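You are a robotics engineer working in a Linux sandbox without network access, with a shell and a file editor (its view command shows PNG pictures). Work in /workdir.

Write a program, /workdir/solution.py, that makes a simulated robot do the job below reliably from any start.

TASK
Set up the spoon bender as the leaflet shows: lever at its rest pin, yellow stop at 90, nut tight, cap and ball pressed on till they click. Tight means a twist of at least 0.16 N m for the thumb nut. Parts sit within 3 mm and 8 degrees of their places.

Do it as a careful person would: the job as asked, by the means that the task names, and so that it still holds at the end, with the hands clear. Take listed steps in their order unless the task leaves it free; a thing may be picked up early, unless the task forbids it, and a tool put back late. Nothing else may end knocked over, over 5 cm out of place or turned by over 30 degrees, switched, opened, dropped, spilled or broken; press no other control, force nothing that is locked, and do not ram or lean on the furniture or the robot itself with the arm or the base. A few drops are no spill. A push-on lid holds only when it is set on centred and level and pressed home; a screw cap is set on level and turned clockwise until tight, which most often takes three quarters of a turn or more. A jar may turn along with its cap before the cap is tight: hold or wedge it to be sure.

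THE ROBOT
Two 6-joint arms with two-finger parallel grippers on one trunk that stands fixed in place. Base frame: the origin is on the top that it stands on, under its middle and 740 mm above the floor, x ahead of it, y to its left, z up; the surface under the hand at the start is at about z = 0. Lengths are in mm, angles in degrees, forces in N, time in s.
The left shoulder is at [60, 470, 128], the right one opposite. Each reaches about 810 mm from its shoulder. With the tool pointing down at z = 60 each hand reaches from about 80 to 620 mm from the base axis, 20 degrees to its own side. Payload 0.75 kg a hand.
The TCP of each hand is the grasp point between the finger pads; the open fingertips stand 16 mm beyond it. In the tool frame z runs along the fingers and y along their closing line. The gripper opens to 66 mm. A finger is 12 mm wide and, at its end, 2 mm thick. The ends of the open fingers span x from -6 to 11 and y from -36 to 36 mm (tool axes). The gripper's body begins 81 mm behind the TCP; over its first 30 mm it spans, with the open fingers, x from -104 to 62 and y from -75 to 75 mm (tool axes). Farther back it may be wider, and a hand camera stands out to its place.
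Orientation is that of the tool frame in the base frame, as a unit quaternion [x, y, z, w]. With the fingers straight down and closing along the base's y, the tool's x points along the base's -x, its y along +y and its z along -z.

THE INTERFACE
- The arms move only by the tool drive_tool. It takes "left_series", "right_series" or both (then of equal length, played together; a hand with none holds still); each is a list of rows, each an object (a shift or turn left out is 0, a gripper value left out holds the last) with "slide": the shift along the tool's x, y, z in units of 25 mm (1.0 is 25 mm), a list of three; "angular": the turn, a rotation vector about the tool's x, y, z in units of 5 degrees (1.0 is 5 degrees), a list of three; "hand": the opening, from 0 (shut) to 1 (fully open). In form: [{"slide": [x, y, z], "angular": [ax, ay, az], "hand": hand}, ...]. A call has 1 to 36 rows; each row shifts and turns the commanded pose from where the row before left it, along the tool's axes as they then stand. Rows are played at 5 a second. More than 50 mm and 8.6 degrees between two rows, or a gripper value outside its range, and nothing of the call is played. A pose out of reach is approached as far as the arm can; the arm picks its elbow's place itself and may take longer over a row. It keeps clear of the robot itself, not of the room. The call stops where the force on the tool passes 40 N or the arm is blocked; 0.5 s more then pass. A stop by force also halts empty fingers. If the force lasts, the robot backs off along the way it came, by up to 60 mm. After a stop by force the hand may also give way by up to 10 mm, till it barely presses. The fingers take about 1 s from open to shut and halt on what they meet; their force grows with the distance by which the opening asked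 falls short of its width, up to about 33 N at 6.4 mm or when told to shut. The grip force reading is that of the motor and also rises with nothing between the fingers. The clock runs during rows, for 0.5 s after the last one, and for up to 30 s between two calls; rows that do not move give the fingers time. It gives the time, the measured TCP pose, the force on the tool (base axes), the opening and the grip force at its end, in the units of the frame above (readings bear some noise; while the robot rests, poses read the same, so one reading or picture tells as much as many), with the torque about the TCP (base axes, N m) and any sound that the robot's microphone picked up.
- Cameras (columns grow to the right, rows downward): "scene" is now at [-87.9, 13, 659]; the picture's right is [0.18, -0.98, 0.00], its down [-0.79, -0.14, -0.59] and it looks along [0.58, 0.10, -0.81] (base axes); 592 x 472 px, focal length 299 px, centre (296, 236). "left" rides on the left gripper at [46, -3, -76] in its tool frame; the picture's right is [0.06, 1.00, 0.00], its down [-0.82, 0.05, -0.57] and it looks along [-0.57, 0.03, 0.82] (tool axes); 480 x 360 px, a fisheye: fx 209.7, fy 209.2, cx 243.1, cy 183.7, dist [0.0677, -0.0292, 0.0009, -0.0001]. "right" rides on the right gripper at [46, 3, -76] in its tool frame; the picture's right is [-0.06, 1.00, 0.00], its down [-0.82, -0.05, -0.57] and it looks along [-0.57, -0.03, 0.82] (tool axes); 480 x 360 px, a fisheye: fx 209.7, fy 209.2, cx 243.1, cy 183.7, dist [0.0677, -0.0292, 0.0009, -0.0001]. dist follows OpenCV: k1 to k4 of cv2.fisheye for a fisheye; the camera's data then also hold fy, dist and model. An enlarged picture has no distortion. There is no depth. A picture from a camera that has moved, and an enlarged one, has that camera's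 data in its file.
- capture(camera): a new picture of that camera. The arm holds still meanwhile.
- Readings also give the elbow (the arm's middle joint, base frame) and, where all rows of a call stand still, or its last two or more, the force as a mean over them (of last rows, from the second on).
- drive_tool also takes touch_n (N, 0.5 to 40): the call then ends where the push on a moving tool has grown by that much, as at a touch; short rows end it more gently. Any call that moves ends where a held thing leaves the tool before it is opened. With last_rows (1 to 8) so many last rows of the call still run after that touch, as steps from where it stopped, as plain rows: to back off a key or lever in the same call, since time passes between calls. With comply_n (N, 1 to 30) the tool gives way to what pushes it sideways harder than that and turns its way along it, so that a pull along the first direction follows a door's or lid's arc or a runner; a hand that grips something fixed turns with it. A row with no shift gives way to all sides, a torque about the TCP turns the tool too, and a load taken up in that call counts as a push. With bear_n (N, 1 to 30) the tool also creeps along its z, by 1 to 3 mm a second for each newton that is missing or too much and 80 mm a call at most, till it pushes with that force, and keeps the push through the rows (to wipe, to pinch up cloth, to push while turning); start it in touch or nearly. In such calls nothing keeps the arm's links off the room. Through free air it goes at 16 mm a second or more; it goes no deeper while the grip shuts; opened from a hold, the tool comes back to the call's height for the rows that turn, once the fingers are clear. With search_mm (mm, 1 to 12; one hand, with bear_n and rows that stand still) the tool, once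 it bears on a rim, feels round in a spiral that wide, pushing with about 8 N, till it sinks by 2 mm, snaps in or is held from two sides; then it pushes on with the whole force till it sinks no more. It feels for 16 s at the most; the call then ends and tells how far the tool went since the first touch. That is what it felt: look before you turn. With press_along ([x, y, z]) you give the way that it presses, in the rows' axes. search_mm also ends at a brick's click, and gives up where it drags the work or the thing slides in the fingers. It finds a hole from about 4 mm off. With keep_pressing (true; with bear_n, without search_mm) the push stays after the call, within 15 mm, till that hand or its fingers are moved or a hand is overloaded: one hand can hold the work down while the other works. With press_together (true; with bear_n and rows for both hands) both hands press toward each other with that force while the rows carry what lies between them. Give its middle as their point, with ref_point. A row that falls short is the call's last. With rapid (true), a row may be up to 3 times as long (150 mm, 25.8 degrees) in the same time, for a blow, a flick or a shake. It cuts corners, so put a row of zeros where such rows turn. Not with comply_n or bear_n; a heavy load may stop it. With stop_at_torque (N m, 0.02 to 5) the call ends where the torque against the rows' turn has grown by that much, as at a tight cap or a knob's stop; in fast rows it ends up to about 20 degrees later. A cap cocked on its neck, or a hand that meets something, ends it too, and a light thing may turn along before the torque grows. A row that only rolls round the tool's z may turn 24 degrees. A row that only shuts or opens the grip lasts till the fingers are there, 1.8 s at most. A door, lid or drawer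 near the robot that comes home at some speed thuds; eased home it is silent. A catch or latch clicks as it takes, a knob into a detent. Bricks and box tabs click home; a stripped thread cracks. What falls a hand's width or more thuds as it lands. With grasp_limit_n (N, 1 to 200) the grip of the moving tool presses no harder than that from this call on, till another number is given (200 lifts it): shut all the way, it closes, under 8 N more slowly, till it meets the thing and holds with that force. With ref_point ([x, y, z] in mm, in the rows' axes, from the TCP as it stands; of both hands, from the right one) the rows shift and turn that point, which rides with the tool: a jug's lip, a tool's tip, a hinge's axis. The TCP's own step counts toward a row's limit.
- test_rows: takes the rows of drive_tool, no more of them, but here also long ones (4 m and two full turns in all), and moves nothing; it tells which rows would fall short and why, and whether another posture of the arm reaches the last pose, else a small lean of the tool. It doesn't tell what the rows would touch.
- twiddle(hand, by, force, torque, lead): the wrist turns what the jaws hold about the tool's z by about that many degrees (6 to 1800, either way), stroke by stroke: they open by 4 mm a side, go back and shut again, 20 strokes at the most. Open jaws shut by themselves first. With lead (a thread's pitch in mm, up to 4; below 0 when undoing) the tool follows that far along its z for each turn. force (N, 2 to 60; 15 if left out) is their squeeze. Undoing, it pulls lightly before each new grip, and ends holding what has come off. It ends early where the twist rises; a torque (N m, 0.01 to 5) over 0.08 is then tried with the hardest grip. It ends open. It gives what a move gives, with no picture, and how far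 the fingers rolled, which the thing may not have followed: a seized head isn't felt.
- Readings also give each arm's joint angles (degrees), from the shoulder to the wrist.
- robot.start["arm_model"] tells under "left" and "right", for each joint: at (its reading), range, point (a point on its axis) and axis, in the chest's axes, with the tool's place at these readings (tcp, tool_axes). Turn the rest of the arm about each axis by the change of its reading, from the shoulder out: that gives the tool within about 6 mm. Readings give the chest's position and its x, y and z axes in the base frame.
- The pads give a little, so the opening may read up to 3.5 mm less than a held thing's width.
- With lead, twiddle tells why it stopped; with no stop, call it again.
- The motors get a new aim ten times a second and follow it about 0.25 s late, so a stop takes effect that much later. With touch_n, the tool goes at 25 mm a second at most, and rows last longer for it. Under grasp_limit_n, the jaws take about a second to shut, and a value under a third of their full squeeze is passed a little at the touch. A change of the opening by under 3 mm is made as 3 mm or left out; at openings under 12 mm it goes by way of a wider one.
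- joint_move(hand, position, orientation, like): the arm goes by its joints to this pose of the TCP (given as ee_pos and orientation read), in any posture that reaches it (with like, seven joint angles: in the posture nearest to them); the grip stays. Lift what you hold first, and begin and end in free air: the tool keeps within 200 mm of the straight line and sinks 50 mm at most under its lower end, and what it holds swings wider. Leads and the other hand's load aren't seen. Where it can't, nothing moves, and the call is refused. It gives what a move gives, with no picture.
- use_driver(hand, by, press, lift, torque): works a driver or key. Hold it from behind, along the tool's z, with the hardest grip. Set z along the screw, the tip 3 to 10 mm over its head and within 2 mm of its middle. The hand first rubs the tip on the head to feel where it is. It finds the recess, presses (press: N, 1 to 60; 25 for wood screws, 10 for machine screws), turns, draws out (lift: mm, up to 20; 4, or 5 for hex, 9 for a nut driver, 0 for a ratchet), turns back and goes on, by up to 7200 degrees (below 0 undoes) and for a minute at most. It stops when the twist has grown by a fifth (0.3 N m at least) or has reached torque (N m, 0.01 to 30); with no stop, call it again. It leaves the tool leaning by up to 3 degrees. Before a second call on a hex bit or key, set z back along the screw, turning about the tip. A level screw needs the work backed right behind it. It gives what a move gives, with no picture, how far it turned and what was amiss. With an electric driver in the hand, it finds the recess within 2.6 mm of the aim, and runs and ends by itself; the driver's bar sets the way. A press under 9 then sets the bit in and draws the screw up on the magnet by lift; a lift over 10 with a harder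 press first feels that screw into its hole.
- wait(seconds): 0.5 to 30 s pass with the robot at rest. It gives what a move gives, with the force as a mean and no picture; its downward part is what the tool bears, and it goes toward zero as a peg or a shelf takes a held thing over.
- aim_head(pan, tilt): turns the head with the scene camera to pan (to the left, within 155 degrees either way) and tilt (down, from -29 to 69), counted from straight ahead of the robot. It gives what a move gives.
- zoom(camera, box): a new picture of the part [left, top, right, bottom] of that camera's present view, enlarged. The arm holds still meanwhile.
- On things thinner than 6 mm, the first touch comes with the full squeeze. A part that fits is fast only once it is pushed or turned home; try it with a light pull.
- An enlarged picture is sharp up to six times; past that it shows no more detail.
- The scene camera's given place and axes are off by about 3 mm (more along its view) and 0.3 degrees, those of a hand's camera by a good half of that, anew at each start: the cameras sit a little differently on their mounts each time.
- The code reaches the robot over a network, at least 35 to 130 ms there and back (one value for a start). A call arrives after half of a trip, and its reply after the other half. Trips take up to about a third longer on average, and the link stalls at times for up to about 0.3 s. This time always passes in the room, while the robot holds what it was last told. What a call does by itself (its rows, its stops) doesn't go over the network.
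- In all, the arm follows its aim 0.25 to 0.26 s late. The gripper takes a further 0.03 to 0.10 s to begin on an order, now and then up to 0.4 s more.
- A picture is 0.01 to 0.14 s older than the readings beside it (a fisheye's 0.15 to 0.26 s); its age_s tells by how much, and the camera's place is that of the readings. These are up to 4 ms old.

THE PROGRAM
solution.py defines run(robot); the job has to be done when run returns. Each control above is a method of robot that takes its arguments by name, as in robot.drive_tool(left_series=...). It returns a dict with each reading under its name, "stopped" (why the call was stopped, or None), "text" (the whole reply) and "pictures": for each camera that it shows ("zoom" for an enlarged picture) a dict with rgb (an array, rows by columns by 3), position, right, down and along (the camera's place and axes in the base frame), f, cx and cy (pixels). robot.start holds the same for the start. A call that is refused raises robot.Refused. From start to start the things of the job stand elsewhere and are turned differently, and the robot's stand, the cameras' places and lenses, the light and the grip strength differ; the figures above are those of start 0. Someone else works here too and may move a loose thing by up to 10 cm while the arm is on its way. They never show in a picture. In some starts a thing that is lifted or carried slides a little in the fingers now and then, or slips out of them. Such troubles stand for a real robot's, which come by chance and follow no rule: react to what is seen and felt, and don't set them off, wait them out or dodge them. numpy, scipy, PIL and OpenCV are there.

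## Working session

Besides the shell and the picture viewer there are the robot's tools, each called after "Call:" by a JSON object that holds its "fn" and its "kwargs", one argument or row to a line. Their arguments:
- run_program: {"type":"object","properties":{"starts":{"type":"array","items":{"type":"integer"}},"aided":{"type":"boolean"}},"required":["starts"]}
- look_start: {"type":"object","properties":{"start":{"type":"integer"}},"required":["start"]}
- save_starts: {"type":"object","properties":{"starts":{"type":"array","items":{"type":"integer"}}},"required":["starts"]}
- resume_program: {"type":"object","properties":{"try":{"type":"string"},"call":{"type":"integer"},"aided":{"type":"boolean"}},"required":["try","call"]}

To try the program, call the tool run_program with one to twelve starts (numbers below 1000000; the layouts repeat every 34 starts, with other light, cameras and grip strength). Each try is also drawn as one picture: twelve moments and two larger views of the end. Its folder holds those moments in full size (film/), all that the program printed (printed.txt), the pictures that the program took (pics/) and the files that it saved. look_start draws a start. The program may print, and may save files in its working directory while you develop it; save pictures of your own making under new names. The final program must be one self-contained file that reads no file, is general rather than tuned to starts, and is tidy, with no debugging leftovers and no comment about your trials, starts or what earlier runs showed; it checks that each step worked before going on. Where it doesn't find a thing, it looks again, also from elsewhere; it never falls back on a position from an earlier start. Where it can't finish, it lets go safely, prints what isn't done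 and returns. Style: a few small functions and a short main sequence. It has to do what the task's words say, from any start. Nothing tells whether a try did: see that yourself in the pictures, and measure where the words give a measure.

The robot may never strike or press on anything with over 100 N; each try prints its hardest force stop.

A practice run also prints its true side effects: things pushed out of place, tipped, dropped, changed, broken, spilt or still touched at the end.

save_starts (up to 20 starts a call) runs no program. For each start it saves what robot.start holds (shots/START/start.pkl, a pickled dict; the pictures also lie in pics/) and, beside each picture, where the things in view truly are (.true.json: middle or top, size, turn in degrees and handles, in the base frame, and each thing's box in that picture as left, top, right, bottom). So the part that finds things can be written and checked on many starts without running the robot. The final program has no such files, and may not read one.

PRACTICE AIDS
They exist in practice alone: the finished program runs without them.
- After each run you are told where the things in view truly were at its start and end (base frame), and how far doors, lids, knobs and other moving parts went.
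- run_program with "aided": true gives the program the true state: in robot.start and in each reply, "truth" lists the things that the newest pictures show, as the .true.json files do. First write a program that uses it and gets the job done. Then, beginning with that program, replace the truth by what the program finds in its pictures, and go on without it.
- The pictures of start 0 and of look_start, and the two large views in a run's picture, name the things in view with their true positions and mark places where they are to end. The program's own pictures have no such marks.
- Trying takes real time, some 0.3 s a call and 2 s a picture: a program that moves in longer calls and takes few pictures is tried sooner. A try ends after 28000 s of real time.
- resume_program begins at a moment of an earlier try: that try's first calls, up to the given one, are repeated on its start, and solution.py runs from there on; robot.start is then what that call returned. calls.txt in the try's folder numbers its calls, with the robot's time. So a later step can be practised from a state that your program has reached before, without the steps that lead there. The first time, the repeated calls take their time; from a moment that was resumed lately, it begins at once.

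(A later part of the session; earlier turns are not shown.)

Call:
{"fn": "run_program", "kwargs": {
  "starts": [217,218,221,222,224,227]
}}

```text
start 217: the program ran to its end; ended at 1224 s after 778 calls; force stops 0; side effects: none; picture: runs/059_start217/film.png
truly, at the start (base frame, mm): spacer ring middle [332.0, 277.0, 4.0], turned 141.0 degrees; bending lever middle [216.0, -94.0, 22.0], turned 2.0 degrees; forming die middle [328.0, 411.0, 12.0], turned -30.0 degrees; roller middle [393.0, 138.0, 12.0], turned -16.0 degrees; tall stop middle [508.0, -188.0, 29.0], turned -13.0 degrees; angle stop middle [273.0, -158.0, 21.0], turned 87.0 degrees; thumb nut middle [431.0, 352.0, 12.0], turned 78.0 degrees; push cap middle [327.0, -171.0, 8.0], turned 40.0 degrees; ball handle middle [393.0, 38.0, 15.0], turned 101.0 degrees; leaflet middle [574.0, -540.0, 133.0], turned -90.0 degrees; long tube middle [330.0, -340.0, 10.0], turned 0.0 degrees; long tube middle [350.0, -280.0, 10.0], turned 0.0 degrees; short tube middle [430.0, -220.0, 10.0], turned 0.0 degrees; short tube middle [310.0, -220.0, 10.0], turned 0.0 degrees; clamp bar middle [320.0, -740.0, 6.0], turned -90.0 degrees; locating stop middle [392.0, -807.0, 29.0], turned -90.0 degrees
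truly, at the end (base frame, mm): spacer ring middle [275.0, 130.0, 34.0], turned 143.0 degrees; bending lever middle [275.0, 58.0, 60.0], turned -90.0 degrees; forming die middle [275.0, 130.0, 60.0], turned 121.0 degrees; roller middle [275.0, 93.0, 60.0], turned -105.0 degrees; tall stop middle [239.0, 172.0, 43.0], turned 47.0 degrees; angle stop middle [336.0, 152.0, 35.0], turned -154.0 degrees; thumb nut middle [275.0, 130.0, 85.0], turned 28.0 degrees; push cap middle [275.0, 93.0, 81.0], turned 66.0 degrees; ball handle middle [274.0, -15.0, 73.0], turned 78.0 degrees; long tube middle [330.0, -340.0, 10.0], turned 0.0 degrees; long tube middle [350.0, -280.0, 10.0], turned 0.0 degrees; short tube middle [310.0, -220.0, 10.0], turned 0.0 degrees; leaflet middle [574.0, -540.0, 133.0], turned -90.0 degrees; short tube middle [430.0, -220.0, 10.0], turned 0.0 degrees; clamp bar middle [320.0, -740.0, 6.0], turned -90.0 degrees; short stop rack middle [410.0, -140.0, 10.0], turned -90.0 degrees
the grip missed the push cap
The spoon bender is set up.

start 218: the program ran to its end; ended at 1126 s after 738 calls; force stops 0; side effects: none; picture: runs/059_start218/film.png
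truly, at the start (base frame, mm): spacer ring middle [271.0, 393.0, 4.0], turned -150.0 degrees; bending lever middle [363.0, 0.0, 22.0], turned -3.0 degrees; forming die middle [245.0, 190.0, 12.0], turned -82.0 degrees; roller middle [286.0, -60.0, 12.0], turned 109.0 degrees; tall stop middle [509.0, -149.0, 12.0], turned 9.0 degrees; angle stop middle [359.0, -73.0, 21.0], turned 71.0 degrees; thumb nut middle [395.0, 347.0, 12.0], turned -88.0 degrees; push cap middle [189.0, -59.0, 8.0], turned 107.0 degrees; ball handle middle [141.0, 46.0, 15.0], turned -29.0 degrees; leaflet middle [624.0, -490.0, 133.0], turned -90.0 degrees; long tube middle [380.0, -290.0, 10.0], turned 0.0 degrees; clamp bar middle [370.0, -690.0, 6.0], turned -90.0 degrees; long tube middle [400.0, -231.0, 10.0], turned 0.0 degrees; locating stop middle [442.0, -757.0, 29.0], turned -90.0 degrees; short tube middle [477.0, -194.0, 10.0], turned -24.0 degrees; locating stop middle [498.0, -757.0, 29.0], turned -90.0 degrees
truly, at the end (base frame, mm): spacer ring middle [325.0, 180.0, 34.0], turned 62.0 degrees; bending lever middle [325.0, 108.0, 60.0], turned -90.0 degrees; forming die middle [325.0, 180.0, 60.0], turned -174.0 degrees; roller middle [325.0, 142.0, 60.0], turned 47.0 degrees; tall stop middle [289.0, 222.0, 43.0], turned -94.0 degrees; angle stop middle [386.0, 202.0, 35.0], turned 132.0 degrees; thumb nut middle [325.0, 180.0, 85.0], turned 161.0 degrees; push cap middle [325.0, 143.0, 81.0], turned 108.0 degrees; ball handle middle [325.0, 35.0, 73.0], turned 82.0 degrees; long tube middle [380.0, -290.0, 10.0], turned 0.0 degrees; long tube middle [400.0, -231.0, 10.0], turned 0.0 degrees; leaflet middle [624.0, -490.0, 133.0], turned -90.0 degrees; short tube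 middle [360.0, -170.0, 10.0], turned 0.0 degrees; clamp bar middle [370.0, -690.0, 6.0], turned -90.0 degrees; short tube middle [477.0, -194.0, 10.0], turned -24.0 degrees; locating stop middle [442.0, -757.0, 29.0], turned -90.0 degrees
the grip missed the forming die
The spoon bender is set up.

start 221: the program ran to its end; ended at 984 s after 671 calls; force stops 0; side effects: none; picture: runs/059_start221/film.png
truly, at the start (base frame, mm): spacer ring middle [402.0, 310.0, 4.0], turned 92.0 degrees; bending lever middle [344.0, -6.0, 22.0], turned 8.0 degrees; forming die middle [446.0, 446.0, 12.0], turned 79.0 degrees; roller middle [215.0, 122.0, 12.0], turned -67.0 degrees; tall stop middle [477.0, -32.0, 29.0], turned 63.0 degrees; angle stop middle [338.0, -72.0, 21.0], turned -102.0 degrees; thumb nut middle [248.0, 382.0, 12.0], turned -66.0 degrees; push cap middle [303.0, -121.0, 8.0], turned -36.0 degrees; ball handle middle [180.0, -25.0, 15.0], turned 11.0 degrees; leaflet middle [624.0, -490.0, 133.0], turned -90.0 degrees; long tube middle [380.0, -290.0, 10.0], turned 0.0 degrees; clamp bar middle [370.0, -690.0, 6.0], turned -90.0 degrees; long tube middle [400.0, -230.0, 10.0], turned 0.0 degrees; locating stop middle [442.0, -757.0, 29.0], turned -90.0 degrees; locating stop middle [498.0, -757.0, 29.0], turned -90.0 degrees; short tube middle [360.0, -170.0, 10.0], turned 0.0 degrees
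truly, at the end (base frame, mm): spacer ring middle [325.0, 180.0, 34.0], turned 92.0 degrees; bending lever middle [326.0, 108.0, 60.0], turned -90.0 degrees; forming die middle [325.0, 180.0, 60.0], turned -130.0 degrees; roller middle [326.0, 143.0, 60.0], turned 23.0 degrees; tall stop middle [289.0, 222.0, 43.0], turned 154.0 degrees; angle stop middle [386.0, 202.0, 35.0], turned 168.0 degrees; thumb nut middle [325.0, 180.0, 85.0], turned 91.0 degrees; push cap middle [325.0, 143.0, 81.0], turned 26.0 degrees; ball handle middle [326.0, 35.0, 73.0], turned 131.0 degrees; long tube middle [380.0, -290.0, 10.0], turned 0.0 degrees; long tube middle [400.0, -230.0, 10.0], turned 0.0 degrees; leaflet middle [624.0, -490.0, 133.0], turned -90.0 degrees; clamp bar middle [370.0, -690.0, 6.0], turned -90.0 degrees; short tube middle [360.0, -170.0, 10.0], turned 0.0 degrees; short tube middle [480.0, -170.0, 10.0], turned 0.0 degrees; locating stop middle [442.0, -757.0, 29.0], turned -90.0 degrees
The spoon bender is set up.

start 222: the program ran to its end; ended at 923 s after 616 calls; force stops 0; side effects: none; picture: runs/059_start222/film.png
truly, at the start (base frame, mm): spacer ring middle [247.0, 392.0, 4.0], turned -110.0 degrees; bending lever middle [266.0, 49.0, 22.0], turned -6.0 degrees; forming die middle [151.0, 291.0, 12.0], turned 75.0 degrees; roller middle [306.0, 364.0, 12.0], turned 63.0 degrees; tall stop middle [398.0, 26.0, 29.0], turned -120.0 degrees; angle stop middle [297.0, -67.0, 21.0], turned 105.0 degrees; thumb nut middle [384.0, 419.0, 12.0], turned 24.0 degrees; push cap middle [285.0, -26.0, 8.0], turned 12.0 degrees; ball handle middle [407.0, 194.0, 15.0], turned -51.0 degrees; leaflet middle [574.0, -440.0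, 133.0], turned -90.0 degrees; clamp bar middle [320.0, -640.0, 6.0], turned -90.0 degrees; locating stop middle [392.0, -707.0, 29.0], turned -90.0 degrees; locating stop middle [448.0, -707.0, 29.0], turned -90.0 degrees; long tube middle [330.0, -240.0, 10.0], turned 0.0 degrees; square stop rack middle [420.0, -735.0, 12.0], turned -90.0 degrees; locating stop middle [392.0, -763.0, 29.0], turned -90.0 degrees
truly, at the end (base frame, mm): spacer ring middle [275.0, 230.0, 34.0], turned -51.0 degrees; bending lever middle [274.0, 158.0, 60.0], turned -90.0 degrees; forming die middle [275.0, 230.0, 60.0], turned 163.0 degrees; roller middle [274.0, 193.0, 60.0], turned -136.0 degrees; tall stop middle [239.0, 272.0, 43.0], turned 180.0 degrees; angle stop middle [336.0, 252.0, 35.0], turned 43.0 degrees; thumb nut middle [275.0, 230.0, 85.0], turned -118.0 degrees; push cap middle [275.0, 193.0, 81.0], turned 11.0 degrees; ball handle middle [274.0, 85.0, 73.0], turned 87.0 degrees; leaflet middle [574.0, -440.0, 133.0], turned -90.0 degrees; long tube middle [330.0, -240.0, 10.0], turned 0.0 degrees; clamp bar middle [320.0, -640.0, 6.0], turned -90.0 degrees; locating stop middle [392.0, -707.0, 29.0], turned -90.0 degrees; long tube middle [350.0, -180.0, 10.0], turned 0.0 degrees; locating stop middle [448.0, -707.0, 29.0], turned -90.0 degrees; leaflet middle [559.0, 200.0, 133.0], turned -90.0 degrees
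The spoon bender is set up.

start 224: the program ran to its end; ended at 1104 s after 721 calls; force stops 0; side effects: none; picture: runs/059_start224/film.png
truly, at the start (base frame, mm): spacer ring middle [363.0, 316.0, 4.0], turned -125.0 degrees; bending lever middle [211.0, -79.0, 22.0], turned -21.0 degrees; forming die middle [76.0, 197.0, 12.0], turned -10.0 degrees; roller middle [187.0, 138.0, 12.0], turned -68.0 degrees; tall stop middle [568.0, -173.0, 29.0], turned 98.0 degrees; angle stop middle [374.0, -106.0, 25.0], turned -110.0 degrees; thumb nut middle [477.0, 385.0, 12.0], turned -125.0 degrees; push cap middle [192.0, -200.0, 8.0], turned 128.0 degrees; ball handle middle [135.0, 15.0, 15.0], turned -149.0 degrees; short stop rack middle [397.0, -114.0, 10.0], turned -110.0 degrees; short tube middle [310.0, -220.0, 10.0], turned 0.0 degrees; leaflet middle [559.0, 100.0, 133.0], turned -90.0 degrees; short tube middle [430.0, -220.0, 10.0], turned 0.0 degrees; long tube middle [350.0, -280.0, 10.0], turned 0.0 degrees; long tube middle [330.0, -340.0, 10.0], turned 0.0 degrees
truly, at the end (base frame, mm): spacer ring middle [275.0, 130.0, 34.0], turned -123.0 degrees; bending lever middle [275.0, 58.0, 60.0], turned -90.0 degrees; forming die middle [275.0, 130.0, 60.0], turned 137.0 degrees; roller middle [275.0, 92.0, 60.0], turned 26.0 degrees; tall stop middle [239.0, 172.0, 43.0], turned 157.0 degrees; angle stop middle [336.0, 152.0, 35.0], turned 39.0 degrees; thumb nut middle [275.0, 130.0, 85.0], turned 33.0 degrees; push cap middle [275.0, 93.0, 81.0], turned 164.0 degrees; ball handle middle [275.0, -15.0, 73.0], turned 124.0 degrees; long tube middle [330.0, -340.0, 10.0], turned 0.0 degrees; long tube middle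 [350.0, -280.0, 10.0], turned 0.0 degrees; short tube middle [310.0, -220.0, 10.0], turned 0.0 degrees; leaflet middle [574.0, -540.0, 133.0], turned -90.0 degrees; short tube middle [430.0, -220.0, 10.0], turned 0.0 degrees; clamp bar middle [320.0, -740.0, 6.0], turned -90.0 degrees; short stop rack middle [396.0, -116.0, 10.0], turned -107.0 degrees
The spoon bender is set up.

start 227: the program ran to its end; ended at 1183 s after 754 calls; force stops 0; side effects: none; picture: runs/059_start227/film.png
truly, at the start (base frame, mm): spacer ring middle [393.0, 224.0, 4.0], turned -165.0 degrees; bending lever middle [261.0, -101.0, 22.0], turned -31.0 degrees; forming die middle [265.0, 404.0, 12.0], turned 21.0 degrees; roller middle [367.0, 341.0, 12.0], turned -130.0 degrees; tall stop middle [394.0, -86.0, 29.0], turned 156.0 degrees; angle stop middle [441.0, -154.0, 25.0], turned -90.0 degrees; thumb nut middle [256.0, 310.0, 12.0], turned 142.0 degrees; push cap middle [141.0, -154.0, 8.0], turned 59.0 degrees; ball handle middle [154.0, 102.0, 15.0], turned -77.0 degrees; leaflet middle [574.0, -540.0, 133.0], turned -90.0 degrees; long tube middle [330.0, -340.0, 10.0], turned 0.0 degrees; long tube middle [350.0, -280.0, 10.0], turned 0.0 degrees; short tube middle [430.0, -220.0, 10.0], turned 0.0 degrees; short tube middle [310.0, -220.0, 10.0], turned 0.0 degrees; clamp bar middle [320.0, -740.0, 6.0], turned -90.0 degrees; locating stop middle [392.0, -807.0, 29.0], turned -90.0 degrees
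truly, at the end (base frame, mm): spacer ring middle [275.0, 130.0, 34.0], turned 106.0 degrees; bending lever middle [275.0, 59.0, 60.0], turned -90.0 degrees; forming die middle [275.0, 130.0, 60.0], turned 81.0 degrees; roller middle [275.0, 93.0, 60.0], turned -131.0 degrees; tall stop middle [239.0, 172.0, 43.0], turned -29.0 degrees; angle stop middle [336.0, 152.0, 35.0], turned 23.0 degrees; thumb nut middle [275.0, 130.0, 85.0], turned -177.0 degrees; push cap middle [275.0, 93.0, 81.0], turned 31.0 degrees; ball handle middle [274.0, -15.0, 73.0], turned 85.0 degrees; long tube middle [330.0, -340.0, 10.0], turned 0.0 degrees; long tube middle [350.0, -280.0, 10.0], turned 0.0 degrees; short tube middle [310.0, -220.0, 10.0], turned 0.0 degrees; leaflet middle [574.0, -540.0, 133.0], turned -90.0 degrees; short tube middle [430.0, -220.0, 10.0], turned 0.0 degrees; clamp bar middle [320.0, -740.0, 6.0], turned -90.0 degrees; short stop rack middle [463.0, -156.0, 10.0], turned -88.0 degrees
The spoon bender is set up.
```

```bash
cd /workdir; for r in runs/058_* runs/059_*; do cmp solution.py $r/solution.py || echo DIFF $r; done; python3 dev/lint.py; grep -n -i -E 'NOTE\(|SHOW\(|open\(|pickle|truth|imwrite|debug|trial|\bstarts?\b [0-9]' solution.py; head -22 solution.py; grep -n 'print(' solution.py; python3 - <<'E'
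import cv2,numpy as np
o=[]
for r in ('058_start207','058_start211','058_start214','059_start218'):
    im=cv2.imread('/workdir/runs/%s/film.png'%r)[600:1000,69:571].copy(); cv2.putText(im,r,(5,390),0,0.6,(255,255,255),2); o.append(cv2.resize(im,None,fx=1.3,fy=1.3))
cv2.imwrite('/workdir/view/m.png',np.vstack([np.hstack(o[:2]),np.hstack(o[2:])]))
E
```

```text
unused def run
undefined set() lines 1527
"""Sets up the spoon bender as its leaflet shows.

Poses are 4 x 4 matrices in the base frame; lengths are in mm and angles in degrees.
The arms calibrate themselves on the blue plate, every part is measured by fitting its
outline to camera pictures, and every step is checked before the next one begins.
"""
import itertools
from collections import namedtuple
from functools import cached_property

import cv2
import numpy as np
from numpy.linalg import inv, norm
from scipy.ndimage import gaussian_filter, map_coordinates
from scipy.optimize import least_squares
from scipy.spatial import cKDTree
from scipy.spatial.transform import Rotation


class Trouble(Exception):
    """A step went wrong; the caller may try it again."""

1505:            print(trouble)
1527:    print("Not done: " + ", ".join(undone) if undone else "The spoon bender is set up.")
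```

View /workdir/view/m.png

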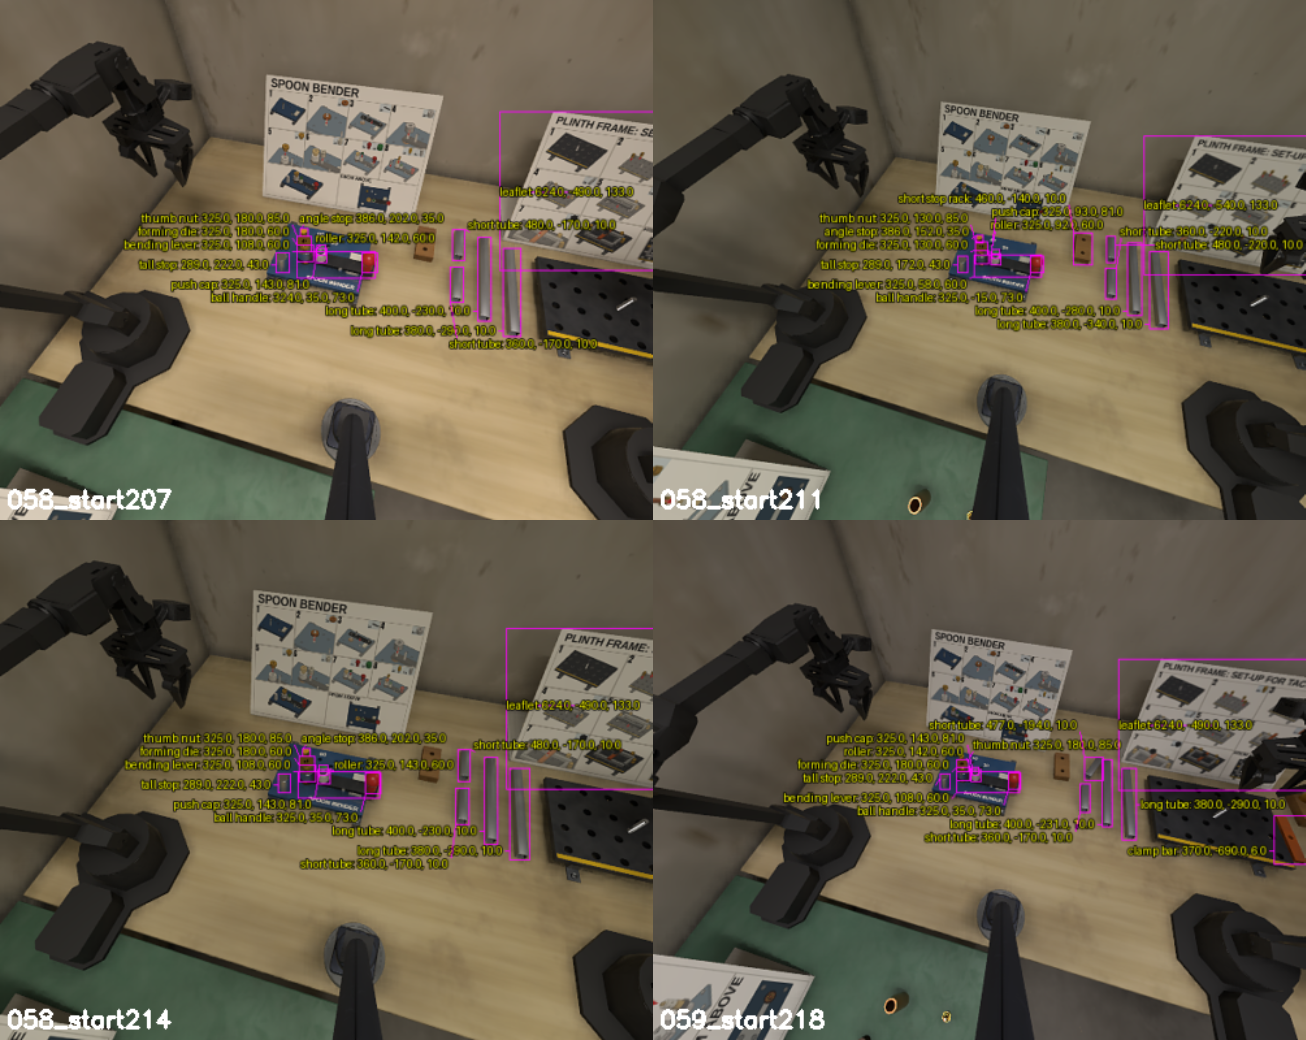

